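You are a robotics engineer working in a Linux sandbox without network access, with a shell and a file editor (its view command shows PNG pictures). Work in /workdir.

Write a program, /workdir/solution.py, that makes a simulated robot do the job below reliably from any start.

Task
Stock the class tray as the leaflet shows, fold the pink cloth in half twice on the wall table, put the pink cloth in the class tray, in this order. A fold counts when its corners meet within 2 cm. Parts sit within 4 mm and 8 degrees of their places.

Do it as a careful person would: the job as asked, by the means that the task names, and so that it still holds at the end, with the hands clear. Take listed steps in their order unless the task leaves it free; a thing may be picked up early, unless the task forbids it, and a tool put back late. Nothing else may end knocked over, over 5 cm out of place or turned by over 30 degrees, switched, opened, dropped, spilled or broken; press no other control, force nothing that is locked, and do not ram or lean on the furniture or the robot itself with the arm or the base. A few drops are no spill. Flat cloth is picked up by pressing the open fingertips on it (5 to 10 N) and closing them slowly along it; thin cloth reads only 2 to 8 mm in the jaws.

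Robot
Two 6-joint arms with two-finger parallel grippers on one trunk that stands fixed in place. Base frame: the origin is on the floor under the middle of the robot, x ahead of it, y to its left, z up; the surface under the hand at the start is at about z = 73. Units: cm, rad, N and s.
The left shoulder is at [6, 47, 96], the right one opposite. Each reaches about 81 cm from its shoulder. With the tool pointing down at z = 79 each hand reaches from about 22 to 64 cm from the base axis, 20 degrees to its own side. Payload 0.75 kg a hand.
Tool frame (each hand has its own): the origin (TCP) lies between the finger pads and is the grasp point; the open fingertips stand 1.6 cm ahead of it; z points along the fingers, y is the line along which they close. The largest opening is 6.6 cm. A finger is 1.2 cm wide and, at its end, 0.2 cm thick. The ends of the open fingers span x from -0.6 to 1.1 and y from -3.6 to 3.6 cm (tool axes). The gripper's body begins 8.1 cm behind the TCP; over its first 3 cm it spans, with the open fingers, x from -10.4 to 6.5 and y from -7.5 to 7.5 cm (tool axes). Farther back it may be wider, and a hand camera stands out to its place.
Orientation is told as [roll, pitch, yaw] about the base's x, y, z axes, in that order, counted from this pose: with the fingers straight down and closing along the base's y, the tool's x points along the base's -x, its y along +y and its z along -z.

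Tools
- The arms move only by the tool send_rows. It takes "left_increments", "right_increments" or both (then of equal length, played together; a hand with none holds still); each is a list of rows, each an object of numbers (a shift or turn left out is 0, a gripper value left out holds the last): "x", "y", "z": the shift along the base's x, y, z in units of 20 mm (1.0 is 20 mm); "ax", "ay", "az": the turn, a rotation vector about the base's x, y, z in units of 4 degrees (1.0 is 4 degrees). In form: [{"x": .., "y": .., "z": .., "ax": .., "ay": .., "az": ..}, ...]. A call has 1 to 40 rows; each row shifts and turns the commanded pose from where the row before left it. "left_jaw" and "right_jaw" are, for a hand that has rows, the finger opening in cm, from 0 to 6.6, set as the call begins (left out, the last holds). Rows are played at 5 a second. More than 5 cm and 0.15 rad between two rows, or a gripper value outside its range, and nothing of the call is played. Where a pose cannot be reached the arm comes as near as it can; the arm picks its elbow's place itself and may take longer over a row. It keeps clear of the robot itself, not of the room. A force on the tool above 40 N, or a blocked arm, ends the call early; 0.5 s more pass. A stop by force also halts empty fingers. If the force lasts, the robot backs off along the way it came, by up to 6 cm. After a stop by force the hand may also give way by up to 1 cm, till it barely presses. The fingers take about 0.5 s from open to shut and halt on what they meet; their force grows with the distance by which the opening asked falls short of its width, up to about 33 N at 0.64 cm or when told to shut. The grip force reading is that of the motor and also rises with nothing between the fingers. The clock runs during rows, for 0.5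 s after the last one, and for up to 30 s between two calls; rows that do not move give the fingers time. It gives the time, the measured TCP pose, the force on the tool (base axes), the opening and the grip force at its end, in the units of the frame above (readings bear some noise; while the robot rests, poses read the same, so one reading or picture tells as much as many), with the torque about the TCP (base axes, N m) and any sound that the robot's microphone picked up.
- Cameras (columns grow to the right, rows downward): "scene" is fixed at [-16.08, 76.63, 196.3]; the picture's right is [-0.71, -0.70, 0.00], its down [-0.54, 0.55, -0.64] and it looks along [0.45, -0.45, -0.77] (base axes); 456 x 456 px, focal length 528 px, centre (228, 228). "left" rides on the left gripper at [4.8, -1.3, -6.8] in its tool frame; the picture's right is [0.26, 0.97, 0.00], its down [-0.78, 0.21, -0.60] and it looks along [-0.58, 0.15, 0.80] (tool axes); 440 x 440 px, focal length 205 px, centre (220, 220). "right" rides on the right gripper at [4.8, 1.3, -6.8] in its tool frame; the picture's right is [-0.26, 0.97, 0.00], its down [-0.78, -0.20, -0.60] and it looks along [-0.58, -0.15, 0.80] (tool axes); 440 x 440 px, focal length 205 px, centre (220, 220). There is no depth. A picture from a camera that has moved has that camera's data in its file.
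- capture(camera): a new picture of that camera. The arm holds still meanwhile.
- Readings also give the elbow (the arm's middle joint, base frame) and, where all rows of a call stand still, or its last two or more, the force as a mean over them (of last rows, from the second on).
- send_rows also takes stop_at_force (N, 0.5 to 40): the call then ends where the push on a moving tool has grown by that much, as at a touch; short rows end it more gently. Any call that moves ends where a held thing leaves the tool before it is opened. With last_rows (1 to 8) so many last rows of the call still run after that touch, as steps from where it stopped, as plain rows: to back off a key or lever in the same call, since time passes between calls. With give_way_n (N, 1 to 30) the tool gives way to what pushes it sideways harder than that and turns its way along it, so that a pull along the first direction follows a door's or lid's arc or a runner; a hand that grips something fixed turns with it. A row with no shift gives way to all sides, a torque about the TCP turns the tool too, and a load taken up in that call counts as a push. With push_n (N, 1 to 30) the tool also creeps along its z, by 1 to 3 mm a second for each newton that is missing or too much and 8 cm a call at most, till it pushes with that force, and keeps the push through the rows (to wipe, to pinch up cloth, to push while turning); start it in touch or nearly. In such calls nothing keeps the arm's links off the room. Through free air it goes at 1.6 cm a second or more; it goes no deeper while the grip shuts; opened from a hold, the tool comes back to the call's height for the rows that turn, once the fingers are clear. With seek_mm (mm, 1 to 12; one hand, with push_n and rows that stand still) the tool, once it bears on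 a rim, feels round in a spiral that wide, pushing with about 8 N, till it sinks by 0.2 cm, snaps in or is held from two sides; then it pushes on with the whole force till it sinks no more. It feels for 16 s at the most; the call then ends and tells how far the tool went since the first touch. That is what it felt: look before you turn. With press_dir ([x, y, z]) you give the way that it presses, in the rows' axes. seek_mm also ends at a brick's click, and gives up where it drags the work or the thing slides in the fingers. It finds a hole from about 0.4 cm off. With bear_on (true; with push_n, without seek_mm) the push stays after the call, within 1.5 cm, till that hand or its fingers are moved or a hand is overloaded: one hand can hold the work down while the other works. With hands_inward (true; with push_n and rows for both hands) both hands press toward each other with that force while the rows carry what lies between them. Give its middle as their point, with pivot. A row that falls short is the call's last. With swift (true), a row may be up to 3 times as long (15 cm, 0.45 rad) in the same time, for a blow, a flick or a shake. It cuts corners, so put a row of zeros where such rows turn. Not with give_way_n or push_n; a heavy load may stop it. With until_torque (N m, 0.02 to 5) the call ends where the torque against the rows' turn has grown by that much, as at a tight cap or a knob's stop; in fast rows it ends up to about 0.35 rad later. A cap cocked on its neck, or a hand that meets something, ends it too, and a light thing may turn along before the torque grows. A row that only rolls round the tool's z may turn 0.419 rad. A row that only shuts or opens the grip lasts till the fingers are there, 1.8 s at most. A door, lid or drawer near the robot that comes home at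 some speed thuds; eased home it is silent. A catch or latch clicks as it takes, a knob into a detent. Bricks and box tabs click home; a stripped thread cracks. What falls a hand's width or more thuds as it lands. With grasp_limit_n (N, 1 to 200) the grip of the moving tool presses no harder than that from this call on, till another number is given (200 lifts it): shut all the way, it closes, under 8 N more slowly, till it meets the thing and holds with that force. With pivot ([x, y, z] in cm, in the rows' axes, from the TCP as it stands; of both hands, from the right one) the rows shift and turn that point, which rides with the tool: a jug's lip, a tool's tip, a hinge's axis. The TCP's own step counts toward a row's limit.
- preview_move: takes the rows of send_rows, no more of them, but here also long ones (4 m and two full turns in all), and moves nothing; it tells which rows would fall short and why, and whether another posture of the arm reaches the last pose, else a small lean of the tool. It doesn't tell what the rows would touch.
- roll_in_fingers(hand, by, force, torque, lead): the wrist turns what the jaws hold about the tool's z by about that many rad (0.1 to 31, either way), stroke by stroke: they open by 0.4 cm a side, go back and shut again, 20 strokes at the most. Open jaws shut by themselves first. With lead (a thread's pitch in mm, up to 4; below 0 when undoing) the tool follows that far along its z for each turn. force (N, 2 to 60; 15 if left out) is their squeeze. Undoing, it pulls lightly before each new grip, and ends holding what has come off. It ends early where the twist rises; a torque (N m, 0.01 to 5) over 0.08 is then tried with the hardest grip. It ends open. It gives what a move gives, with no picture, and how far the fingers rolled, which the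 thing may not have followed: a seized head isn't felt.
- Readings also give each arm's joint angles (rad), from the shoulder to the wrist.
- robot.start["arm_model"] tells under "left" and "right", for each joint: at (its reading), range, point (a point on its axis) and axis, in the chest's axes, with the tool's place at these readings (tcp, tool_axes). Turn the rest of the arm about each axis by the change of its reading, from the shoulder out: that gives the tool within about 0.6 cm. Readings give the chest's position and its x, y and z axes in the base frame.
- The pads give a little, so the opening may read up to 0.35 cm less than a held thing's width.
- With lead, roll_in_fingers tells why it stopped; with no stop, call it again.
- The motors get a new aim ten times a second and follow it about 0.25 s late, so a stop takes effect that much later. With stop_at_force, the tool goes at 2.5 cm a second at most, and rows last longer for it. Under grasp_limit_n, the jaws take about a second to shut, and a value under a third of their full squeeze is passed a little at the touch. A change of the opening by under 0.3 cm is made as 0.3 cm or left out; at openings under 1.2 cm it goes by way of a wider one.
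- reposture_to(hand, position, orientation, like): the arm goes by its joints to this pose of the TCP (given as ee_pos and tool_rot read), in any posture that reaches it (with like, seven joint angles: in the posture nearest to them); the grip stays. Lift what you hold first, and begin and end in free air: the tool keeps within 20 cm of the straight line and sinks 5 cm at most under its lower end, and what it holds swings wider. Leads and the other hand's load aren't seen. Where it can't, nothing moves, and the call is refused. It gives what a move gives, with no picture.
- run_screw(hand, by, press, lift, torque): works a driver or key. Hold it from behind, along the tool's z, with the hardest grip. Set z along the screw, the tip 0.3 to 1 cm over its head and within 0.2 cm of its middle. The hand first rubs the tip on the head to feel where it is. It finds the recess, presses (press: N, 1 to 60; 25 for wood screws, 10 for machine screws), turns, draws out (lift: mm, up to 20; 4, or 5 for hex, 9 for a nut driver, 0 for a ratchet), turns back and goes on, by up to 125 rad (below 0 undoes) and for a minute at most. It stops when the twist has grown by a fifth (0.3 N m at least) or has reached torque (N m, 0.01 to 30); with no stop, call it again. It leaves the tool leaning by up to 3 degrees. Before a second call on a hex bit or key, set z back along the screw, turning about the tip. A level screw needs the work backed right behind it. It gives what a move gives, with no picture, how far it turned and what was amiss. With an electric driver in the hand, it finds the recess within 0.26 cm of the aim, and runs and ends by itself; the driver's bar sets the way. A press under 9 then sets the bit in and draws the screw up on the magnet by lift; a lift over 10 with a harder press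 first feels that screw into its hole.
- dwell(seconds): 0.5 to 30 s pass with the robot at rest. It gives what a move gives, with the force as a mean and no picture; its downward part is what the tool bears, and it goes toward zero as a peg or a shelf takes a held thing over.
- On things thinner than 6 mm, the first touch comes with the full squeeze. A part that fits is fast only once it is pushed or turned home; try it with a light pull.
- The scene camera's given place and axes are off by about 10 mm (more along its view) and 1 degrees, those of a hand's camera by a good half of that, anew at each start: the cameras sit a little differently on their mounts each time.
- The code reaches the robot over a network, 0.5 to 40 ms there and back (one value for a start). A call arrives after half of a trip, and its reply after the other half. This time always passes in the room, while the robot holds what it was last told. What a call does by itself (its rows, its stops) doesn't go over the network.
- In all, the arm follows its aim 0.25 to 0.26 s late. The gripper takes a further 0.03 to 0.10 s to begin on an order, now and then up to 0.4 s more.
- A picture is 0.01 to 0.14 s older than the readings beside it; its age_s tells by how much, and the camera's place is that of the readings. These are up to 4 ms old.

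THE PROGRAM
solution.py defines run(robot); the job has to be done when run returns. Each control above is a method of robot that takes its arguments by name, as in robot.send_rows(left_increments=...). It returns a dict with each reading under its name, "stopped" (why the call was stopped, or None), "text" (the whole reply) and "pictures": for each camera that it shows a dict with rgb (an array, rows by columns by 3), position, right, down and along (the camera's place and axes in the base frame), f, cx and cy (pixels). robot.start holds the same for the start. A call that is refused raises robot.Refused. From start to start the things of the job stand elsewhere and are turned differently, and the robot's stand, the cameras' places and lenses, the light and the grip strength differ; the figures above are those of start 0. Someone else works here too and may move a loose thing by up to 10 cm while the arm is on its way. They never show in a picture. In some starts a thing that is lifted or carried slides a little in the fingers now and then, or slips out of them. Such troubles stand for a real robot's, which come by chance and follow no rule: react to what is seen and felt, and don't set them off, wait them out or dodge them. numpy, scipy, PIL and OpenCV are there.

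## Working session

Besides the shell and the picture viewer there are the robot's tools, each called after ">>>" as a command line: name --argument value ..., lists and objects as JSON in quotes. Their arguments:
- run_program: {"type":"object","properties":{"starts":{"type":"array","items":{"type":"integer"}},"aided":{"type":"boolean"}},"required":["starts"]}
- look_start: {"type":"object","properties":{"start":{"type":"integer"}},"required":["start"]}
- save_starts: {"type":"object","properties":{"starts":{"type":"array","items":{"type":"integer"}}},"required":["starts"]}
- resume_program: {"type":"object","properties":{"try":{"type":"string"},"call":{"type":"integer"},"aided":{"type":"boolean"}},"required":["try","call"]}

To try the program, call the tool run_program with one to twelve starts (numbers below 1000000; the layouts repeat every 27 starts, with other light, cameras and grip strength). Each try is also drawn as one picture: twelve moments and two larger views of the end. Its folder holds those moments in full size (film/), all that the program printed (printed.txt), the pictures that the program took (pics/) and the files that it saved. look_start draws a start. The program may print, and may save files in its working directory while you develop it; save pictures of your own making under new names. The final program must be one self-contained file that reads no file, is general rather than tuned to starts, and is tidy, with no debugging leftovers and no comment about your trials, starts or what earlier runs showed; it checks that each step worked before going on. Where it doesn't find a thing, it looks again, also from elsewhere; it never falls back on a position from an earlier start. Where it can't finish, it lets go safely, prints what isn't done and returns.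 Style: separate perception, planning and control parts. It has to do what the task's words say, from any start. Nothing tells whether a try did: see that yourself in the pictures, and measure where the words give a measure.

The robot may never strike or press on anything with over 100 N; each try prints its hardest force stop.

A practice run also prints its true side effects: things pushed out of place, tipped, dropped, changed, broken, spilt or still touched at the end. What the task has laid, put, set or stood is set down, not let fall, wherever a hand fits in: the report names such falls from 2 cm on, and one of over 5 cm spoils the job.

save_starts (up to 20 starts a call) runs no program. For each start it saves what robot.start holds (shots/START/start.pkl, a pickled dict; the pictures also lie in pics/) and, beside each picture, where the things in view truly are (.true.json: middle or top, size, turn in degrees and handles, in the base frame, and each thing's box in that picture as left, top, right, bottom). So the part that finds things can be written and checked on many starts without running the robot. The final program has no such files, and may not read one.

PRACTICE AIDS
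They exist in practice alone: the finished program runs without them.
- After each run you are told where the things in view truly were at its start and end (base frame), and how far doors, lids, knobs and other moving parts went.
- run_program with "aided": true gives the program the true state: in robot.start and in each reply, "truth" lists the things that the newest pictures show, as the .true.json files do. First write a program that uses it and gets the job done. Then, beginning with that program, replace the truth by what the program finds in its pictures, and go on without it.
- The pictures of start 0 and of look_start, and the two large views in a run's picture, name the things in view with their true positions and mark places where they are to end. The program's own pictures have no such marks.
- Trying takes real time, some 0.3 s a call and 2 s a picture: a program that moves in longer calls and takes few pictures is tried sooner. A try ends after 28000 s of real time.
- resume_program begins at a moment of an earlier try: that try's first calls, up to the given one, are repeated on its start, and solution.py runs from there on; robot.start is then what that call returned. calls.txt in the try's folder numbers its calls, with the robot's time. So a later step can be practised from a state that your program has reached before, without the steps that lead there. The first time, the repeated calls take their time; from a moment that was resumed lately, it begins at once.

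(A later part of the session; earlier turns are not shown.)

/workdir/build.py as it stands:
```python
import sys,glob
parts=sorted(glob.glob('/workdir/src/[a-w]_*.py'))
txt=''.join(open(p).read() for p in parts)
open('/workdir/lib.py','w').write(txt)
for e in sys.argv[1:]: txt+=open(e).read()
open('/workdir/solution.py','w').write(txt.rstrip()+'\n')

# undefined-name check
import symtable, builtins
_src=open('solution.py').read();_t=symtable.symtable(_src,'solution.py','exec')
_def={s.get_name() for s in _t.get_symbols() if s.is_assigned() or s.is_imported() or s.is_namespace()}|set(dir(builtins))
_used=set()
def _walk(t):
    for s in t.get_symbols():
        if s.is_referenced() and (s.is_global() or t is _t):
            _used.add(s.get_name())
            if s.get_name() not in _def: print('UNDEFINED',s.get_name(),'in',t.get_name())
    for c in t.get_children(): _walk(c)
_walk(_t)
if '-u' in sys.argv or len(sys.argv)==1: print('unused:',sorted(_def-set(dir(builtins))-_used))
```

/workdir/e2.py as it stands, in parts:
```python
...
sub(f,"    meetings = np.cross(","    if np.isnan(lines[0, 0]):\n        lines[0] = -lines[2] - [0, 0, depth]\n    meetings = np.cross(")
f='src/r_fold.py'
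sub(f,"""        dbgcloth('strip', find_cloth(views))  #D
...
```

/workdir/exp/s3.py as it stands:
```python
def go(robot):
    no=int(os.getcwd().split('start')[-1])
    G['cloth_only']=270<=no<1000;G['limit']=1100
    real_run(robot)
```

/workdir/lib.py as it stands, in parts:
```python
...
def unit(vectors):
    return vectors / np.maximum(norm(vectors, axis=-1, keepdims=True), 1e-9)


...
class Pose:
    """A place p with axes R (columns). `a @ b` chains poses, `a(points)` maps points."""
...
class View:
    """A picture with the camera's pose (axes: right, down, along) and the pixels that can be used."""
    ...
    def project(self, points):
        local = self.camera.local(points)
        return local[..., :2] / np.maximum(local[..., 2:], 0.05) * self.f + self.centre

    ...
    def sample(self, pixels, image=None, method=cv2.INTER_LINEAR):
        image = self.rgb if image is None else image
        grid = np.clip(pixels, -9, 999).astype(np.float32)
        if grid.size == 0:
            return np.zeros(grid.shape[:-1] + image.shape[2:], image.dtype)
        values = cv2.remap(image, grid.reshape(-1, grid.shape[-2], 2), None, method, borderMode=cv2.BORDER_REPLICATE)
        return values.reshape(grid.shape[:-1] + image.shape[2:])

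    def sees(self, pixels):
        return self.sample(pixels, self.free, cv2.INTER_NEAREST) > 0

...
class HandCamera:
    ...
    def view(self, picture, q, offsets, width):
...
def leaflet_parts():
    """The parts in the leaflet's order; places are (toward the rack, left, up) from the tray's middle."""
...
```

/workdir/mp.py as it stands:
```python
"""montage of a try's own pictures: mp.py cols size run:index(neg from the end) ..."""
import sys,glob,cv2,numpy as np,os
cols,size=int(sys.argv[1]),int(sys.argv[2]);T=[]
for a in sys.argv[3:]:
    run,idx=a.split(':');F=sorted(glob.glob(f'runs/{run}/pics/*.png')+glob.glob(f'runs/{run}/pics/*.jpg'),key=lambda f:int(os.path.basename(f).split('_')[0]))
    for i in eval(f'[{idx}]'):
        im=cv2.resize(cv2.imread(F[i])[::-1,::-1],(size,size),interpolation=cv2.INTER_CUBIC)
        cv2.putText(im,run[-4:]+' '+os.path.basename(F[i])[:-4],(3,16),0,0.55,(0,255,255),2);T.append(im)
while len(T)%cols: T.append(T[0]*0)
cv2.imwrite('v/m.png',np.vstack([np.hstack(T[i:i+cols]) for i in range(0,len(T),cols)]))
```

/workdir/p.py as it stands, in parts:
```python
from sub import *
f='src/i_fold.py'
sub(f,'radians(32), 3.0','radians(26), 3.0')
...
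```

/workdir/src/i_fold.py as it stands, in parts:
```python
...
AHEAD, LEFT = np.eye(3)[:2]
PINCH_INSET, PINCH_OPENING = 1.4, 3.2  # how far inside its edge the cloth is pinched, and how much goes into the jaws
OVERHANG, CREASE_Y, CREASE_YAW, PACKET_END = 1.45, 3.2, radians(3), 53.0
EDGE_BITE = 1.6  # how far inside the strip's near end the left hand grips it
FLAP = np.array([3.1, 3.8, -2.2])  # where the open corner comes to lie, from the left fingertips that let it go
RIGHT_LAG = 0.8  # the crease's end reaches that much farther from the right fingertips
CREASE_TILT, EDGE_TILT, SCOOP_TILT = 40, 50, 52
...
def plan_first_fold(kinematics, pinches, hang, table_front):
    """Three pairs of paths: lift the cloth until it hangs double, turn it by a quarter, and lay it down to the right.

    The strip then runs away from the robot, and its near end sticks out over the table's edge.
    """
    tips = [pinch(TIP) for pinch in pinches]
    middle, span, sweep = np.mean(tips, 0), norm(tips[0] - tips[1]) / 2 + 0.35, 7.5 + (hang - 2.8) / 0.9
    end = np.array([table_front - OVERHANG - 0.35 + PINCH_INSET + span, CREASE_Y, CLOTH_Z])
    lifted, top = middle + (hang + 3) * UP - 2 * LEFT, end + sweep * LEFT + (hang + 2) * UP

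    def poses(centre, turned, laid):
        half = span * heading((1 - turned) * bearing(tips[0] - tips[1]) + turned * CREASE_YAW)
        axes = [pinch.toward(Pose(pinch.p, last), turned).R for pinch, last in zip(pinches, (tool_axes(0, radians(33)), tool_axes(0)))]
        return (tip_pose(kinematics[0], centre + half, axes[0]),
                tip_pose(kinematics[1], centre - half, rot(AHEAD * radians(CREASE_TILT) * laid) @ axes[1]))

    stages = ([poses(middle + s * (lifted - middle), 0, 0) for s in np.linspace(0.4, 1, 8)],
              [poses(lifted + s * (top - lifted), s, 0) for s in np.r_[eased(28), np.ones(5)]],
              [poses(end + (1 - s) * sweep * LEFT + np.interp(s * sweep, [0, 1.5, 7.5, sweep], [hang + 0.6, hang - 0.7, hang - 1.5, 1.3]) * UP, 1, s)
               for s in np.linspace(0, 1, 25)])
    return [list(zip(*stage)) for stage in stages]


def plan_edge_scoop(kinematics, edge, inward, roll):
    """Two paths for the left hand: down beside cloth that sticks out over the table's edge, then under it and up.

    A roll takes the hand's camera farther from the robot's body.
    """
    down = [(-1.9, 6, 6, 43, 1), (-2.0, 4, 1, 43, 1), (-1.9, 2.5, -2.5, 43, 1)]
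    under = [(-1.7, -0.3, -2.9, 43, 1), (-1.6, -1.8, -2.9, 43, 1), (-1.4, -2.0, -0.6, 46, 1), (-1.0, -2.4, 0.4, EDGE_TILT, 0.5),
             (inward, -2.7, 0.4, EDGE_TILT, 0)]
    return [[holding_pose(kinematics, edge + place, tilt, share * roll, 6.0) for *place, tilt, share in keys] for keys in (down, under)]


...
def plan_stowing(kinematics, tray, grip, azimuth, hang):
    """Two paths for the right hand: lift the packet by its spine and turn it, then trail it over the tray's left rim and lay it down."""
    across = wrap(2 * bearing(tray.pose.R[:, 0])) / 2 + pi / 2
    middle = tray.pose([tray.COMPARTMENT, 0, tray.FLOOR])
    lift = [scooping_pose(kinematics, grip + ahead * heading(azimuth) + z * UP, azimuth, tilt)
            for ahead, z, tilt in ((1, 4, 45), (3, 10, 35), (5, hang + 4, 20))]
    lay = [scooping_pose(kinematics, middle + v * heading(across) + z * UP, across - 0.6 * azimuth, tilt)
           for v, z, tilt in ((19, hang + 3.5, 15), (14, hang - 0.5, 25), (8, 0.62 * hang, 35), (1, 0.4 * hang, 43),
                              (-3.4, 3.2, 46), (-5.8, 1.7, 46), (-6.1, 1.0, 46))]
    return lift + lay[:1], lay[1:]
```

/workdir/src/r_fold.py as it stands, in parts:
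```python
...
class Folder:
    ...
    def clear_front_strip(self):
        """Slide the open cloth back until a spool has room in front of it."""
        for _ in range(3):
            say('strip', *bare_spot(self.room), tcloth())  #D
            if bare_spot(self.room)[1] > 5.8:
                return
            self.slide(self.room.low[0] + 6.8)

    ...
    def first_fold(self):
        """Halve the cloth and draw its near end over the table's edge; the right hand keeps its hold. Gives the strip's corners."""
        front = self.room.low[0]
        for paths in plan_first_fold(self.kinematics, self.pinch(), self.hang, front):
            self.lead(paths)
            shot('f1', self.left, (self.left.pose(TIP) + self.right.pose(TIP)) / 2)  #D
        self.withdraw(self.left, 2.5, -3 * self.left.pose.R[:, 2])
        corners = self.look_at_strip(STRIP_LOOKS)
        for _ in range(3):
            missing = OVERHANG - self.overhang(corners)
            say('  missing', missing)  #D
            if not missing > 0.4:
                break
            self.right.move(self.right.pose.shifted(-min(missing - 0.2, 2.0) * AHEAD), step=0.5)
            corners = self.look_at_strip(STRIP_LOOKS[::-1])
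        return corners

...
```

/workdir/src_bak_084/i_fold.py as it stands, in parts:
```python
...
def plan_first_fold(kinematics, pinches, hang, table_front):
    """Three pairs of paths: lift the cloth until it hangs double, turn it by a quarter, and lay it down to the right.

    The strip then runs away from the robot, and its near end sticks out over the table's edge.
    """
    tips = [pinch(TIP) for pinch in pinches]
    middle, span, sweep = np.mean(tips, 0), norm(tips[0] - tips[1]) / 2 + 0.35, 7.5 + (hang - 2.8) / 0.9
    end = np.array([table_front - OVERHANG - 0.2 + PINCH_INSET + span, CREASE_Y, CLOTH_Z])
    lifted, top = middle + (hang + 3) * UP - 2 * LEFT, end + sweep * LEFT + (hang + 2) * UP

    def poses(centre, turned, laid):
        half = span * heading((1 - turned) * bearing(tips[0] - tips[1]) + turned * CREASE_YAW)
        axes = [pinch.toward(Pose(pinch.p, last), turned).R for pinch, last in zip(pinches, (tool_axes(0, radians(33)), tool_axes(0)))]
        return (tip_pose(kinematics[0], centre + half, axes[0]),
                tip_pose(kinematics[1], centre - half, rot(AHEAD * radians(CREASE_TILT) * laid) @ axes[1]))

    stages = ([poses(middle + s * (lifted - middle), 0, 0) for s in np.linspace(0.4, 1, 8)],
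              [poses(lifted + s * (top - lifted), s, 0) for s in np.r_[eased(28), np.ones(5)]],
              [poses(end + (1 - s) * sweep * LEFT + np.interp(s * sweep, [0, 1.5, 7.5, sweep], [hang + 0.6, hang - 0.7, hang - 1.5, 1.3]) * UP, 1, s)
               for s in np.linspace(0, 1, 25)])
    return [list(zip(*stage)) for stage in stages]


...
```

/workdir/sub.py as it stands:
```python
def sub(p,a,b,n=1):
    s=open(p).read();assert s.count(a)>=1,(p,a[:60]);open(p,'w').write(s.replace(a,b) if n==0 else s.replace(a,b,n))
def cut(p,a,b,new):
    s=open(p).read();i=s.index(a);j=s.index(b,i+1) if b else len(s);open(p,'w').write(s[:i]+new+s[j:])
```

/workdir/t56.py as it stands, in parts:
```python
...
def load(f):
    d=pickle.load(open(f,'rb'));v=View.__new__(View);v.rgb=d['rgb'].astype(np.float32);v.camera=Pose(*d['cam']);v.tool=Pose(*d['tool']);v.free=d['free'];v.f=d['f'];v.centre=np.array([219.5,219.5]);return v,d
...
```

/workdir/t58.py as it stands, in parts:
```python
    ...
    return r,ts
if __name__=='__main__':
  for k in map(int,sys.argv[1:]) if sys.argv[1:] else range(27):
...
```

```bash
cd /workdir; cat > t85.py <<'E'
import sys,glob,re,numpy as np
np.set_printoptions(precision=1,suppress=True,linewidth=190,sign=' ',floatmode='fixed')
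def C(l): return np.array([list(map(float,x.split()[-3:] if i<3 else x.split()[:3])) for i,x in enumerate(l.split('|'))])
def tip(l): return np.array(list(map(float,l.split('tip')[1].replace('[',' ').replace(']',' ').split()[:3])))
R=[]
for f in sorted(sum([glob.glob(f'runs/{r}_start*/out.txt') for r in sys.argv[1:]],[])):
    L=open(f).read().split('\n');g=lambda k:[l for l in L if re.match(r'P \d+ '+k,l) and '|' in l]
    if not(g('shut') and g('under')): continue
    no=int(f.split('start')[1].split('/')[0]);xf=32.25 if no%27 in (0,1,2,4,5,9,10,14,15,16,17,18,20,23,24,26) else 27.25
    U=C(g('under')[0]);S=C(g('shut')[0]);st=[C(l.split('T')[-1]) for l in L if re.match(r' +\d+ strip',l) and '|' in l]
    low=float([l for l in L if l.startswith('room')][0].split('[')[1].split()[0])
    s=st[-1];D=C(g('done')[0]) if g('done') else np.zeros((4,3));ms=float([l for l in L if 'missing' in l][-1].split()[-1])
    e=[l for l in L if l.startswith('stowed') and '|' in l];b=C(e[-1]) if e else np.zeros((4,3))
    R.append((round(low-s[2,0],2),f[5:8]+'_'+str(no).ljust(4),'low',round(low-xf,2),'miss',ms,'over',low-s[1:3,0],'z',s[1:3,2]-73,'under',tip(g('under')[0])[0]-U[1:3,0],'bite',tip(g('shut')[0])[0]-S[1:3,0],'done',D[1:3,0]-D[3,0],D[1:3,1]-D[3,1],'tray',b[1:3,1]-b[3,1]))
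R.sort(key=lambda r:r[0])
for r in R: print(*r[1:])
E
python t85.py 08[6-9]
```

```text
086_430  low -0.45 miss 0.33 over [ 1.3  1.0] z [ 0.1 -0.3] under [-0.5 -1.0] bite [ 0.7  0.2] done [-0.4 -0.6] [-0.2 -0.5] tray [ 0.0 -0.9]
089_1010 low -0.45 miss 0.22 over [ 1.2  1.0] z [ 0.2 -0.2] under [-0.2 -0.8] bite [ 0.9 -0.3] done [-0.8 -0.9] [ 0.3 -0.1] tray [ 0.8 -0.4]
089_1022 low -0.25 miss 0.28 over [ 1.1  1.0] z [ 0.1 -0.1] under [ 0.4  0.3] bite [ 1.4  1.0] done [-0.6 -0.8] [ 0.7  0.0] tray [-0.6 -0.9]
087_111  low -0.45 miss 0.23 over [ 1.3  1.1] z [-0.1 -0.4] under [-0.1 -0.8] bite [ 0.9 -0.2] done [-0.7 -0.6] [ 0.7  0.0] tray [-0.3 -0.8]
088_456  low -0.25 miss 0.25 over [ 1.0  1.1] z [ 0.1 -0.2] under [ 0.1 -0.1] bite [ 1.1  1.0] done [-0.8 -0.5] [ 0.6 -0.1] tray [ 0.2 -1.0]
086_411  low -0.25 miss 0.24 over [ 1.2  1.2] z [ 0.2 -0.3] under [-1.6 -1.1] bite [-0.1 -0.3] done [-0.9 -0.6] [ 0.5 -0.1] tray [-0.2 -0.7]
087_120  low -0.45 miss 0.25 over [ 1.1  1.2] z [ 0.2 -0.3] under [-0.5 -1.0] bite [ 0.2 -0.8] done [-1.1 -1.1] [ 1.0  0.4] tray [-0.1 -0.7]
088_450  low -0.45 miss 0.09 over [ 1.2  1.2] z [ 0.1 -0.3] under [ 0.4  0.4] bite [ 1.3  1.1] done [ 0.2  0.3] [-0.6 -0.9] tray [ 0.1 -0.4]
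089_1004 low -0.05 miss 0.32 over [ 1.5  1.2] z [ 0.1 -0.1] under [ 0.7 -0.1] bite [ 1.3  0.4] done [-0.5 -0.7] [ 0.4 -0.4] tray [-0.1 -0.8]
089_1017 low -0.25 miss 0.3 over [ 1.2  1.2] z [ 0.0 -0.3] under [-0.2 -0.8] bite [ 0.5 -0.6] done [-0.7 -0.5] [ 0.6 -0.3] tray [-0.2 -0.9]
089_1023 low -0.25 miss -0.35 over [ 2.1  1.2] z [-0.2 -0.3] under [ 1.1 -0.3] bite [ 1.5  0.1] done [-1.6 -2.4] [ 1.4  0.9] tray [-1.2 -3.8]
087_130  low -0.45 miss 0.07 over [ 1.0  1.3] z [ 0.2 -0.4] under [ 1.1  1.3] bite [ 0.6  1.0] done [-0.4  0.7] [ 0.4 -0.3] tray [ 1.2  0.9]
089_1025 low -0.25 miss 0.33 over [ 1.3  1.3] z [ 0.1 -0.3] under [ 1.9  1.5] bite [ 1.4  1.5] done [ 1.2  1.3] [-0.5 -1.1] tray [ 0.5  0.1]
087_122  low -0.25 miss 0.26 over [ 1.0  1.4] z [ 0.3 -0.2] under [-1.3 -1.0] bite [-0.3 -0.3] done [-0.7  0.2] [ 0.8  0.1] tray [-0.5 -0.9]
088_443  low -0.45 miss -0.04 over [ 1.4  1.4] z [-0.1 -0.4] under [ 1.4  1.3] bite [ 1.2  1.2] done [ 0.6  0.9] [ 0.1 -0.3] tray [ 0.3 -0.1]
088_446  low -0.45 miss 0.14 over [ 1.2  1.4] z [ 0.0 -0.5] under [ 1.5  1.3] bite [ 0.9  1.0] done [-0.2  0.3] [ 0.6  0.1] tray [-0.4 -0.8]
089_1012 low -0.05 miss -0.08 over [ 1.8  1.4] z [ 0.1 -0.3] under [ 1.3  0.8] bite [ 2.0  1.5] done [ 0.1  0.0] [-0.2 -0.7] tray [ 0.4 -0.4]
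089_1024 low -0.65 miss -0.1 over [ 1.5  1.4] z [-0.5 -0.8] under [ 1.6  1.3] bite [ 1.5  1.3] done [ 0.3  0.3] [ 0.1 -0.2] tray [ 0.1 -0.6]
087_112  low -0.45 miss 0.14 over [ 1.3  1.5] z [ 0.2 -0.6] under [ 1.4  1.4] bite [ 1.1  1.2] done [-0.1  0.8] [ 0.0 -0.4] tray [ 0.4  0.0]
087_134  low -0.25 miss 0.23 over [ 1.5  1.5] z [ 0.1 -0.4] under [ 1.7  1.5] bite [ 1.3  1.3] done [ 0.0  0.4] [ 0.1 -0.6] tray [-0.2 -0.6]
088_441  low -0.45 miss -0.04 over [ 1.5  1.5] z [-0.1 -0.6] under [ 1.5  1.4] bite [ 1.1  1.2] done [-0.2  0.7] [ 0.4 -0.2] tray [ 0.5 -0.2]
089_1001 low -0.05 miss 0.13 over [ 1.9  1.5] z [-0.1 -0.4] under [-0.1 -0.4] bite [ 1.7  1.1] done [-0.1 -0.5] [ 0.1 -0.4] tray [-0.2 -0.8]
086_423  low -0.45 miss -0.21 over [ 2.0  1.6] z [-0.7 -2.0] under [ 1.5 -0.0] bite [ 0.9  0.4] done [ 0.6  0.9] [-0.2 -2.0] tray [ 0.5  0.1]
087_109  low -0.25 miss -0.01 over [ 1.4  1.6] z [ 0.0 -0.4] under [ 1.3  1.6] bite [ 1.2  1.8] done [-0.5  0.1] [ 0.0 -1.2] tray [-0.5 -0.8]
087_117  low -0.45 miss 0.08 over [ 1.4  1.6] z [-0.1 -0.7] under [ 1.6  1.6] bite [ 1.3  1.4] done [ 0.0  0.4] [ 0.1 -0.3] tray [-0.3 -0.5]
088_436  low -0.45 miss -0.38 over [ 2.0  1.6] z [-1.0 -1.0] under [ 1.9  1.2] bite [ 1.7  1.2] done [-0.1  0.0] [-0.1 -0.8] tray [-0.1 -0.6]
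086_418  low 0.15 miss 0.32 over [ 1.9  1.7] z [ 0.1 -0.3] under [ 0.1 -0.2] bite [ 1.6  0.8] done [ 0.0 -0.4] [ 0.3 -0.2] tray [ 0.2 -0.6]
087_125  low -0.45 miss -0.09 over [ 1.4  1.7] z [-0.2 -0.7] under [ 1.3  1.3] bite [ 1.0  1.3] done [ 0.0  0.7] [ 0.1 -0.6] tray [-0.2 -0.5]
088_455  low -0.05 miss 0.07 over [ 1.7  1.7] z [-0.2 -0.5] under [ 1.8  1.6] bite [ 1.4  1.6] done [-0.2  0.1] [ 0.4 -0.4] tray [-0.3 -0.8]
086_408  low -0.45 miss 0.11 over [ 1.6  1.8] z [-0.3 -1.2] under [ 0.6  0.4] bite [ 1.1  1.5] done [ 0.1  0.5] [ 0.6 -0.1] tray [ 0.4  0.0]
088_440  low 0.15 miss 0.21 over [ 1.6  1.8] z [ 0.2 -0.3] under [ 1.8  1.6] bite [ 1.6  1.5] done [ 0.0  0.3] [ 0.4 -0.1] tray [-0.3 -0.9]
088_444  low -0.25 miss -0.04 over [ 2.0  1.8] z [-0.6 -0.9] under [ 2.0  1.6] bite [ 1.7  1.5] done [ 0.4  0.5] [-0.4 -0.7] tray [ 0.2 -0.2]
089_1019 low -0.05 miss 0.05 over [ 1.6  1.8] z [ 0.0 -0.5] under [ 1.6  1.6] bite [ 1.3  1.5] done [-0.5 -0.2] [ 0.5 -0.2] tray [-0.2 -0.6]
086_405  low -0.25 miss 0.01 over [ 1.8  1.9] z [-0.2 -0.7] under [ 1.8  1.7] bite [ 1.5  1.6] done [ 1.7  1.8] [-0.1 -0.6] tray [ 1.4  1.2]
086_406  low -0.45 miss -0.21 over [ 1.7  1.9] z [-0.4 -0.8] under [ 1.4  1.5] bite [ 1.2  1.4] done [-0.2  0.3] [-0.2 -0.8] tray [-0.3 -0.5]
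087_127  low 0.35 miss 0.35 over [ 1.9  1.9] z [ 0.1 -0.3] under [-1.0 -0.4] bite [ 1.4  0.9] done [-0.3 -0.3] [ 0.0 -0.4] tray [-0.2 -0.6]
088_454  low -0.45 miss -0.36 over [ 1.5  1.9] z [ 0.0 -1.8] under [ 0.7  0.4] bite [ 0.8  1.9] done [-0.3  0.7] [ 1.0 -0.1] tray [ 0.3 -0.8]
089_1007 low 0.15 miss 0.16 over [ 1.7  1.9] z [ 0.2 -0.3] under [ 1.8  1.6] bite [ 1.6  1.7] done [-0.2  0.5] [ 0.3 -0.2] tray [ 0.5  0.2]
086_428  low -0.05 miss -0.07 over [ 1.9  2.0] z [-0.3 -0.6] under [ 1.6  1.6] bite [ 1.4  1.5] done [-0.2  0.1] [ 0.5 -0.3] tray [-0.3 -0.7]
088_458  low -0.05 miss -0.05 over [ 1.6  2.0] z [ 0.0 -0.6] under [ 1.5  1.5] bite [ 1.3  1.4] done [-0.3  0.3] [ 0.1 -0.5] tray [-0.5 -0.6]
086_426  low 0.15 miss 0.04 over [ 2.3  2.1] z [-0.2 -0.6] under [ 2.1  1.8] bite [ 2.2  1.9] done [-0.6  0.5] [-0.5 -0.9] tray [ 0.9  0.3]
087_123  low 0.15 miss 0.03 over [ 2.2  2.1] z [-0.3 -0.7] under [ 2.2  2.1] bite [ 2.0  2.0] done [ 0.1  0.2] [-0.2 -0.8] tray [-0.1 -0.5]
088_451  low 0.35 miss 0.04 over [ 2.0  2.1] z [ 0.1 -0.3] under [ 2.1  1.9] bite [ 1.5  1.7] done [-0.6  0.4] [-0.1 -0.7] tray [ 0.6  0.1]
089_1020 low 0.55 miss 0.18 over [ 2.3  2.1] z [ 0.0 -0.3] under [ 1.4  0.7] bite [ 1.6  0.7] done [ 0.0  0.0] [-0.3 -0.6] tray [ 0.7 -0.2]
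086_410  low -0.05 miss -0.58 over [ 2.6  2.2] z [-0.9 -1.3] under [ 2.2  1.7] bite [ 1.6  1.6] done [ 0.2  1.1] [-3.2 -4.2] tray [ 0.8  0.5]
086_413  low 0.15 miss -0.12 over [ 2.4  2.4] z [-0.4 -0.9] under [ 1.9  1.7] bite [ 1.8  1.8] done [-0.1  0.1] [-2.1 -2.4] tray [ 0.0 -0.4]
086_415  low -0.05 miss -0.27 over [ 2.8  2.9] z [-1.1 -1.8] under [ 2.9  2.9] bite [ 2.8  2.9] done [ 1.2  1.7] [ 0.1 -0.8] tray [ 0.5  0.1]
```

```bash
cd /workdir; for s in 410 413 423; do echo $s; grep -E "strip|missing|^P [0-9]+ (under|shut|closed|done)|free end|corner" runs/086_start$s/out.txt | sed -n '2,13p' | cut -c1-175; done; sed -n '/^def far_corner/,/^def /p' src/c_cloth.py
```

```text
410
strip [35.63 -2.   73.  ] 6.67 39.5 28.4 73.1 | 38.7 -5.4 73.1 | 66.0 -4.8 73.1 | 67.0 27.8 73.1 spread 43.6
  144 strip [31.59  0.71 64.36 -0.24 64.57 13.65 31.79 14.14] T 64.3 13.5 73.1 | 30.7 14.2 73.1 | 31.0 13.7 72.8 | 64.0 13.7 73.1 spread 33.6
  missing 1.19
  149 strip [28.93  0.53 63.19 -0.76 63.47 13.09 29.36 14.06] T 63.0 13.0 73.1 | 29.6 14.1 72.1 | 30.0 13.6 71.7 | 62.7 13.2 73.1 spread 33.4
  missing -0.58
P 154 under 30.8 -0.5 0.1 | -2.5 -0.2 2.6 | -2.0 -0.6 2.0 | 30.4 -0.3 0.1 spread 33.4 6.01 tip [-0.32 -4.55  2.73] miss [0.01 0.06 0.04]
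P 159 shut 30.7 -0.5 0.1 | -2.3 -0.1 3.2 | -2.3 -0.6 2.5 | 30.3 -0.3 0.1 spread 33.1 0.19 tip [-0.68 -2.67  0.93]
  163 free end [  nan   nan 53.   13.09 53.   13.09] T 52.9 16.2 73.1 | 44.8 12.8 84.6 | 44.8 11.7 84.6 | 52.6 16.3 73.1 spread 14.8
  166 corner [53.   13.09  0.67  0.03 53.   -0.87  0.63  0.03] T 52.9 16.1 73.1 | 50.2 12.2 77.2 | 50.8 11.7 77.0 | 52.5 16.3 73.1 spread 6.3
  169 corner [53.   13.09  0.03  0.03 53.   -0.87  0.05  0.03] T 52.9 16.1 73.1 | 50.9 12.2 77.1 | 51.4 11.7 76.9 | 52.5 16.3 73.1 spread 6.1
P 170 closed -0.1 3.0 -0.0 | -2.1 -0.9 4.0 | -1.6 -1.4 3.8 | -0.5 3.2 -0.0 spread 6.1 0.19 tip [-2.98 -3.83  2.23]
P 180 done -0.1 3.0 -0.0 | -0.3 0.0 0.2 | 0.6 -1.0 0.3 | -0.5 3.2 -0.0 spread 4.4 1.49 tip [-2.89  0.64 11.5 ]
413
strip [30.79 -2.   73.  ] 6.58 33.7 14.2 73.1 | 34.0 -19.7 73.1 | 61.0 -19.1 73.1 | 61.4 13.9 73.1 spread 43.4
  149 strip [26.92 -0.08 59.59  1.36 59.74 14.83 27.07 13.97] T 59.6 14.6 73.1 | 26.0 14.1 73.2 | 25.9 13.8 72.8 | 59.0 14.8 73.1 spread 33.7
  missing 1.26
  154 strip [24.61 -0.47 58.43  0.69 58.7  14.14 25.34 13.92] T 58.5 14.0 73.1 | 25.0 14.0 72.6 | 25.0 13.7 72.1 | 57.9 14.1 73.1 spread 33.5
  missing -0.12
P 159 under 31.1 0.6 0.1 | -1.9 -0.3 3.0 | -1.7 -0.5 2.5 | 30.4 0.8 0.1 spread 33.1 5.97 tip [-0.04 -4.52  2.55] miss [-0.15  0.08 -0.14]
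P 164 shut 31.0 0.6 0.1 | -2.0 -0.2 3.2 | -2.0 -0.3 2.7 | 30.4 0.8 0.1 spread 33.2 0.23 tip [-0.2  -2.41  0.81]
  168 free end [  nan   nan 53.   14.14 53.   14.14] T 53.1 15.6 73.1 | 44.5 12.7 84.5 | 44.6 12.0 84.6 | 52.5 15.7 73.1 spread 14.7
  171 corner [53.   14.14  0.55 -0.04 53.27  2.12  0.74 -0.04] T 53.2 15.6 73.1 | 49.6 12.9 77.4 | 50.4 12.5 77.5 | 52.5 15.7 73.1 spread 6.2
  174 corner [53.   14.14  0.11  0.03 53.63  2.14  0.31  0.03] T 53.1 15.7 73.1 | 50.1 12.9 77.2 | 50.9 12.4 77.3 | 52.5 15.8 73.1 spread 5.8
P 176 closed 0.1 1.6 -0.0 | -2.9 -1.2 3.9 | -2.2 -1.7 4.0 | -0.5 1.7 -0.0 spread 5.7 0.19 tip [-3.13 -3.8   1.72]
P 186 done 0.1 1.6 -0.0 | -0.6 -0.4 0.2 | -0.4 -0.7 0.2 | -0.5 1.7 -0.0 spread 2.4 1.48 tip [-2.82  0.35 10.98]
423
strip [35.23 -2.   73.  ] 6.65 38.7 18.9 73.1 | 38.9 -15.0 73.1 | 66.4 -14.6 73.1 | 66.4 18.1 73.1 spread 43.5
  150 strip [29.88  0.6  63.69 -1.92 64.26 12.54 30.45 14.24] T 64.2 13.2 73.1 | 31.0 14.7 73.2 | 30.7 13.8 72.7 | 63.3 13.8 73.1 spread 33.5
  missing 0.78
  155 strip [28.47  0.89 62.19 -2.62 63.18 11.96 29.54 14.44] T 63.2 12.5 73.1 | 29.8 14.8 72.3 | 30.2 13.8 71.0 | 62.3 13.0 73.1 spread 33.5
  missing -0.21
P 160 under 31.4 -1.3 0.1 | -1.5 -0.1 3.3 | 0.0 -2.0 0.9 | 30.5 -0.8 0.1 spread 33.1 5.98 tip [-0.01 -4.51  2.61] miss [-0.03  0.1  -0.09]
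P 165 shut 31.3 -1.3 0.1 | -1.1 0.1 3.6 | -0.6 -1.7 1.6 | 30.5 -0.8 0.1 spread 32.6 0.22 tip [-0.2  -2.65  0.91]
  169 free end [53.97 15.87 54.13 15.68 54.13 15.68] T 54.3 15.9 73.1 | 45.1 13.9 84.8 | 45.2 11.8 83.0 | 53.4 16.5 73.1 spread 15.0
  172 corner [54.03 15.8   0.73 -0.08 52.95  2.   -0.47 -0.08] T 54.4 16.0 73.1 | 51.1 15.5 77.4 | 51.5 13.4 76.1 | 53.4 16.5 73.1 spread 5.4
  175 corner [54.11 15.81  0.23  0.13 52.97  1.99  0.44  0.13] T 54.5 16.0 73.1 | 51.9 15.2 77.3 | 52.1 13.2 76.1 | 53.5 16.5 73.1 spread 5.0
P 177 closed 0.4 0.2 -0.0 | -2.1 -0.4 4.3 | -1.8 -2.4 3.0 | -0.6 0.7 -0.0 spread 5.0 0.20 tip [-2.92 -3.77  2.25]
P 187 done 0.4 0.2 -0.0 | -0.0 0.5 -0.0 | 0.3 -1.3 1.4 | -0.6 0.7 -0.0 spread 2.6 1.50 tip [-2.8   0.61 11.89]
def far_corner(view, near, side):
    """The far corner, on the left (side 1) or the right (-1), of cloth that lies near a point; the point itself if there is none.

    A corner that is out of sight is placed by the edges that run toward it.
    """
    rows, columns = np.nonzero(cloth_mask(view) & view.free)
    points, mirror = view.on_level(np.c_[columns, rows], CLOTH_Z), np.array([1, side, 1])
    points = points[norm(points - near, axis=1) < 6]
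    if not len(points):
        return near
    outermost = points[np.argmax(points @ [1, side, 0])]
    reach = 1.6 if view.sees(view.project(outermost + 0.2 * circle(4))).all() else 4.0
    return mirror * (mirror * points[norm(points - outermost, axis=1) < reach]).max(0)


def cloth_size(corners):
```

```bash
cd /workdir; cp -r src src_bak_092; cat > e1.py <<'E'
from sub import *
f='src/i_fold.py'
sub(f,'PACKET_END = 1.45,','PACKET_END = 1.7,')
sub(f,'FLAP = np.array([3.1,','FLAP = np.array([2.8,')
sub(f,'table_front - OVERHANG - 0.35 + PINCH_INSET','table_front - OVERHANG - 0.2 + PINCH_INSET')
sub(f,"(-1.6, -1.8, -2.9, 43, 1), (-1.4, -2.0, -0.6, 46, 1), (-1.0, -2.4, 0.4, EDGE_TILT, 0.5),","(-1.5, -1.8, -2.9, 43, 1), (-1.25, -1.8, -0.6, 46, 1), (-0.9, -2.1, 0.4, EDGE_TILT, 0.5),")
sub(f,"((19, hang + 3.5, 15), (14, hang - 0.5, 25), (8, 0.62 * hang, 35), (1, 0.4 * hang, 43),","((27, hang + 3.3, 15), (15, hang + 0.3, 22), (8, 0.7 * hang, 33), (1, 0.42 * hang, 43),")
f='src/r_fold.py'
sub(f,"""        for _ in range(3):
            missing""","""        for _ in range(5):
            missing""")
sub(f,"if not missing > 0.4:","if not missing > 0.2:")
sub(f,"-min(missing - 0.2, 2.0) * AHEAD","-min(0.7 * missing, 1.5) * AHEAD")
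E
python e1.py; python mp.py 4 440 092_start2041:118,119,120,121 092_start2039:154,158,165,169; python - <<'E'
import pickle,glob
v=pickle.load(open(sorted(glob.glob('/workdir/runs/089_start1019/v*.pkl'))[0],'rb'))
print([t for t in v['truth'] if 'tube' in t['name']])
E
```

```text
[{'name': 'stamen tube', 'centre': [72.7, 36.9, 76.4], 'size': [1.8, 1.8, 6.8], 'yaw': -61.0, 'tilt': 0, 'foot_top_z': [73.0, 79.8]}, {'name': 'stamen tube', 'centre': [71.1, 33.3, 73.8], 'size': [1.8, 1.8, 6.8], 'yaw': -91.0, 'tilt': 89, 'foot_top_z': [72.5, 75.2]}, {'name': 'stamen tube', 'centre': [73.7, 26.7, 76.4], 'size': [1.8, 1.8, 6.8], 'yaw': -142.0, 'tilt': 0, 'foot_top_z': [73.0, 79.8]}, {'name': 'stamen tube', 'centre': [55.3, 46.6, 76.4], 'size': [1.8, 1.8, 6.8], 'yaw': 119.0, 'tilt': 0, 'foot_top_z': [73.0, 79.8]}]
```

View /workdir/v/m.png

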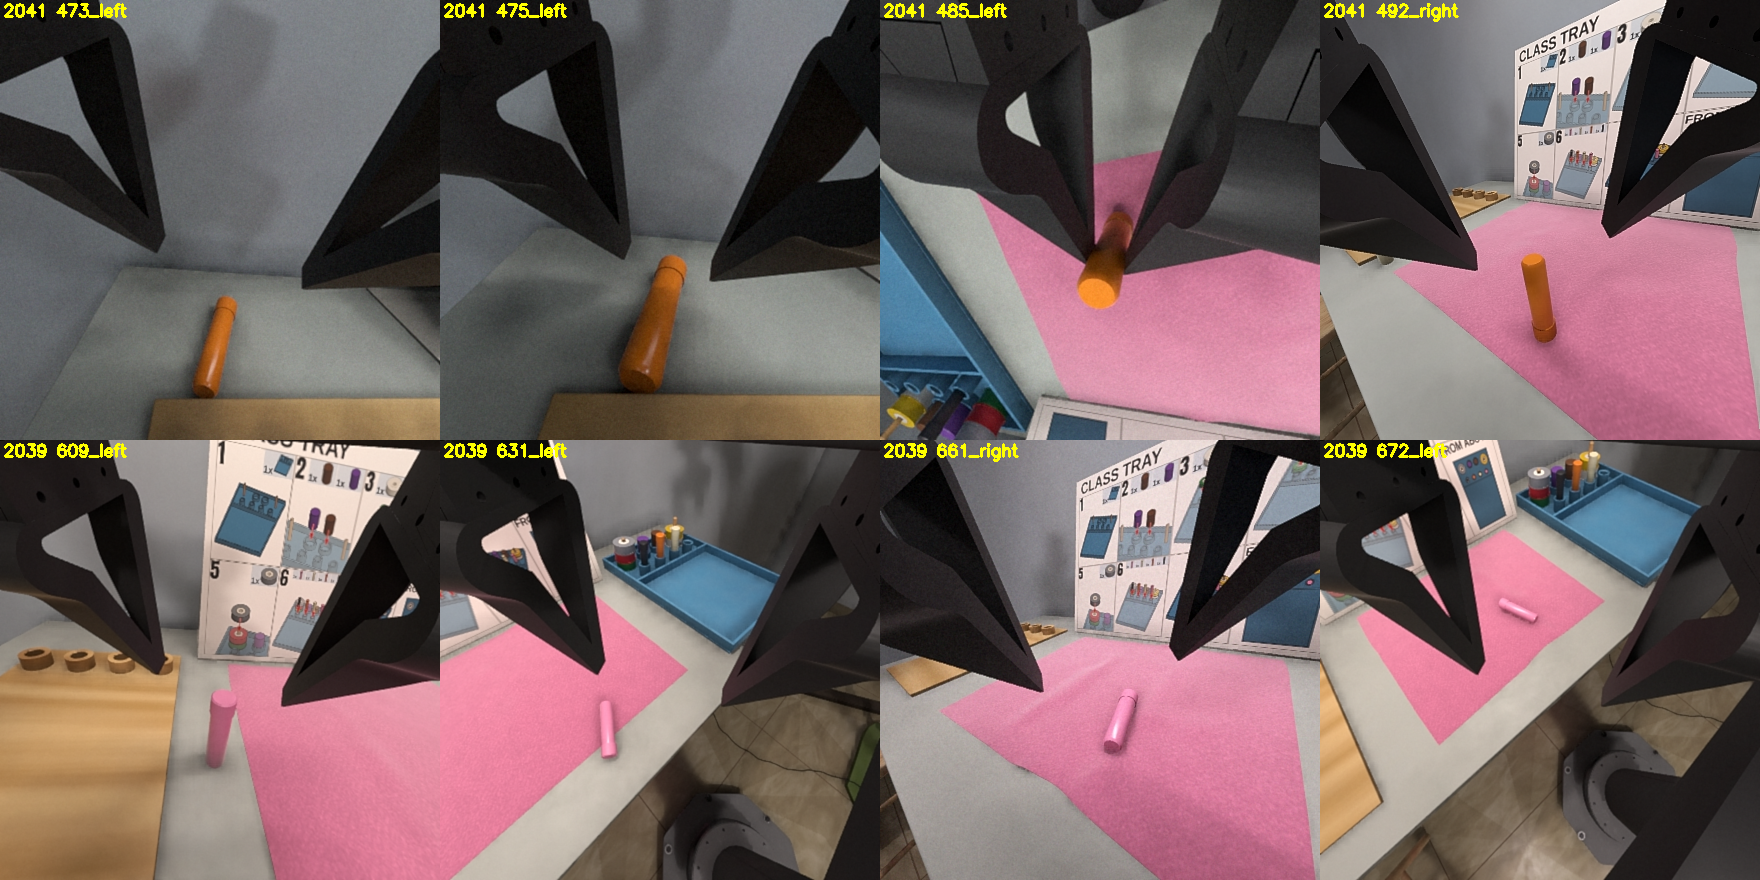

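```bash
cd /workdir; sed -n 1,75p src/b_view.py; cat > c1.py <<'E'
import glob,pickle,re,numpy as np,collections
D=[]
for f in sorted(glob.glob('runs/0[4-9]*_start*/out.txt')):
    d=f[:-8];txt=open(f).read()
    for n,tag in re.findall(r'^ +(\d+) (sight|held) ',txt,re.M):
        try: v=pickle.load(open(f'{d}/v{int(n):04d}.pkl','rb'))
        except Exception as e: continue
        if v['part'] and v['part'][0] in ('black','orange','cream','pink','purple','brown'):
            D.append((d,int(n),tag,v['part'][0],v['part'][2][2]>0.8))
print(len(D),collections.Counter((x[2],x[3] in('purple','brown'),x[4]) for x in D))
pickle.dump(D,open('capset.pkl','wb'))
E
time python c1.py
```

```text
# ======================================================================================
# Perception: pictures, edges and the hand cameras
# ======================================================================================

class View:
    """A picture with the camera's pose (axes: right, down, along) and the pixels that can be used."""

    def __init__(self, picture, gains=1.0):
        self.rgb = cv2.GaussianBlur(picture["rgb"].astype(np.float32), (0, 0), 0.7) * np.float32(gains)
        self.camera = Pose(picture["position"], np.c_[picture["right"], picture["down"], picture["along"]])
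        self.f = picture["f"]
        self.centre = np.array([picture["cx"], picture["cy"]]) - 0.5
        self.free = np.zeros(self.rgb.shape[:2], np.uint8)
        self.free[3:-3, 3:-3] = 1
        self.q = self.tool = None

    def project(self, points):
        local = self.camera.local(points)
        return local[..., :2] / np.maximum(local[..., 2:], 0.05) * self.f + self.centre

    def rays(self, pixels):
        flat = (np.asarray(pixels, float) - self.centre) / self.f
        return np.concatenate([flat, np.ones_like(flat[..., :1])], -1) @ self.camera.R.T

    def on_level(self, pixels, z):
        rays = self.rays(pixels)
        return self.camera.p + rays * ((z - self.camera.p[2]) / np.minimum(rays[..., 2:], -0.02))

    def sample(self, pixels, image=None, method=cv2.INTER_LINEAR):
        image = self.rgb if image is None else image
        grid = np.clip(pixels, -9, 999).astype(np.float32)
        if grid.size == 0:
            return np.zeros(grid.shape[:-1] + image.shape[2:], image.dtype)
        values = cv2.remap(image, grid.reshape(-1, grid.shape[-2], 2), None, method, borderMode=cv2.BORDER_REPLICATE)
        return values.reshape(grid.shape[:-1] + image.shape[2:])

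    def sees(self, pixels):
        return self.sample(pixels, self.free, cv2.INTER_NEAREST) > 0

    def hide(self, points):
        """Leave out the pixels within the outline of these points."""
        if self.camera.local(points)[:, 2].min() > 0.5:
            cv2.fillConvexPoly(self.free, cv2.convexHull(self.project(points).astype(np.int32)), 0)

    def without(self, parts):
        view = copy(self)
        view.free = self.free.copy()
        for part in parts:
            view.hide(part.hull(0.25))
        return view

    def normals(self, points, tangents, toward):
        """Pixels of edge points and the edges' normals in the picture, on the side of `toward`."""
        pixels = self.project(points)
        along = unit(self.project(points + 0.01 * tangents) - pixels)
        normals = np.c_[-along[:, 1], along[:, 0]]
        side = ((self.project(points + 0.01 * toward) - pixels) * normals).sum(1, keepdims=True)
        return pixels, np.where(side < 0, -normals, normals)

    def profiles(self, pixels, normals, reach, image=None):
        """The picture along each normal, at half-pixel steps from -reach - 1 to reach + 1."""
        steps = np.arange(-reach - 1, reach + 1.01, 0.5)
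        line = pixels[:, None] + normals[:, None] * steps[:, None]
        beside = (normals[:, ::-1] * [-1, 1])[:, None]
        return sum(self.sample(line + k * beside, image) for k in (-1, 0, 1)) / 3

    def slopes(self, points, normals):
        """How many pixels each point moves along its normal for each cm that it shifts."""
        local = self.camera.local(points)
        depth = np.maximum(local[:, 2:], 0.5)
        inward = -(normals * local[:, :2]).sum(1, keepdims=True) / depth
        return np.c_[normals, inward] * self.f / depth @ self.camera.R.T


def rises(profiles):
3073 Counter({('held', False, np.True_): 1399, ('sight', False, np.True_): 656, ('held', True, np.True_): 534, ('sight', True, np.True_): 361, ('sight', False, np.False_): 69, ('sight', True, np.False_): 36, ('held', False, np.False_): 13, ('held', True, np.False_): 5})
real	0m21.179s
user	0m1.291s
sys	0m2.645s
```

```bash
cd /workdir; python build.py exp/dbg.py exp/s3.py; cat > c2.py <<'E'
from lib import *
import pickle,random,os
PARTS={p.colour:p for p in leaflet_parts()}
def load(x):
    v=pickle.load(open(f'{x[0]}/v{x[1]:04d}.pkl','rb'));w=View.__new__(View)
    w.rgb=v['rgb'].astype(np.float32);w.camera=Pose(*v['cam']);w.tool=Pose(*v['tool']);w.free=v['free'];w.f=v['f'];w.centre=np.array([219.5,219.5])
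    c,p,a=v['part'];return w,replace(PARTS[c],centre=p,axis=a,fit=1)
D=pickle.load(open('capset.pkl','rb'));random.seed(1)
LY=[x for x in D if not x[4]];UPR=[x for x in D if x[4]]
def strip(view,part):
    k=part.kind;away=view.camera.p-part.centre;e1=unit(away-(away@part.axis)*part.axis);e2=np.cross(part.axis,e1)
    s=np.linspace(-1.15,1.15,120)*k.half;t=np.linspace(-1.5,1.5,44)*k.radius
    P=part.centre+s[None,:,None]*part.axis+t[:,None,None]*e2+np.sqrt(np.maximum(k.sections[0][0]**2-t**2,0))[:,None,None]*e1
    im=view.sample(view.project(P));im=im*(0.5+0.5*view.sees(view.project(P))[...,None])
    return np.clip(im/np.percentile(im,97)*235,0,255)[...,::-1].astype(np.uint8)
if __name__=='__main__':
    T=[]
    for i,x in enumerate(LY[:96]):
        im=cv2.resize(strip(*load(x)),(220,80),interpolation=cv2.INTER_CUBIC);cv2.putText(im,f'{i} {x[2][0]}',(2,12),0,0.4,(0,255,255),1);T.append(im)
    cv2.imwrite('v/m.png',np.vstack([np.hstack(T[i:i+8]) for i in range(0,len(T),8)]))
E
python c2.py
```

```text
(no output)
```

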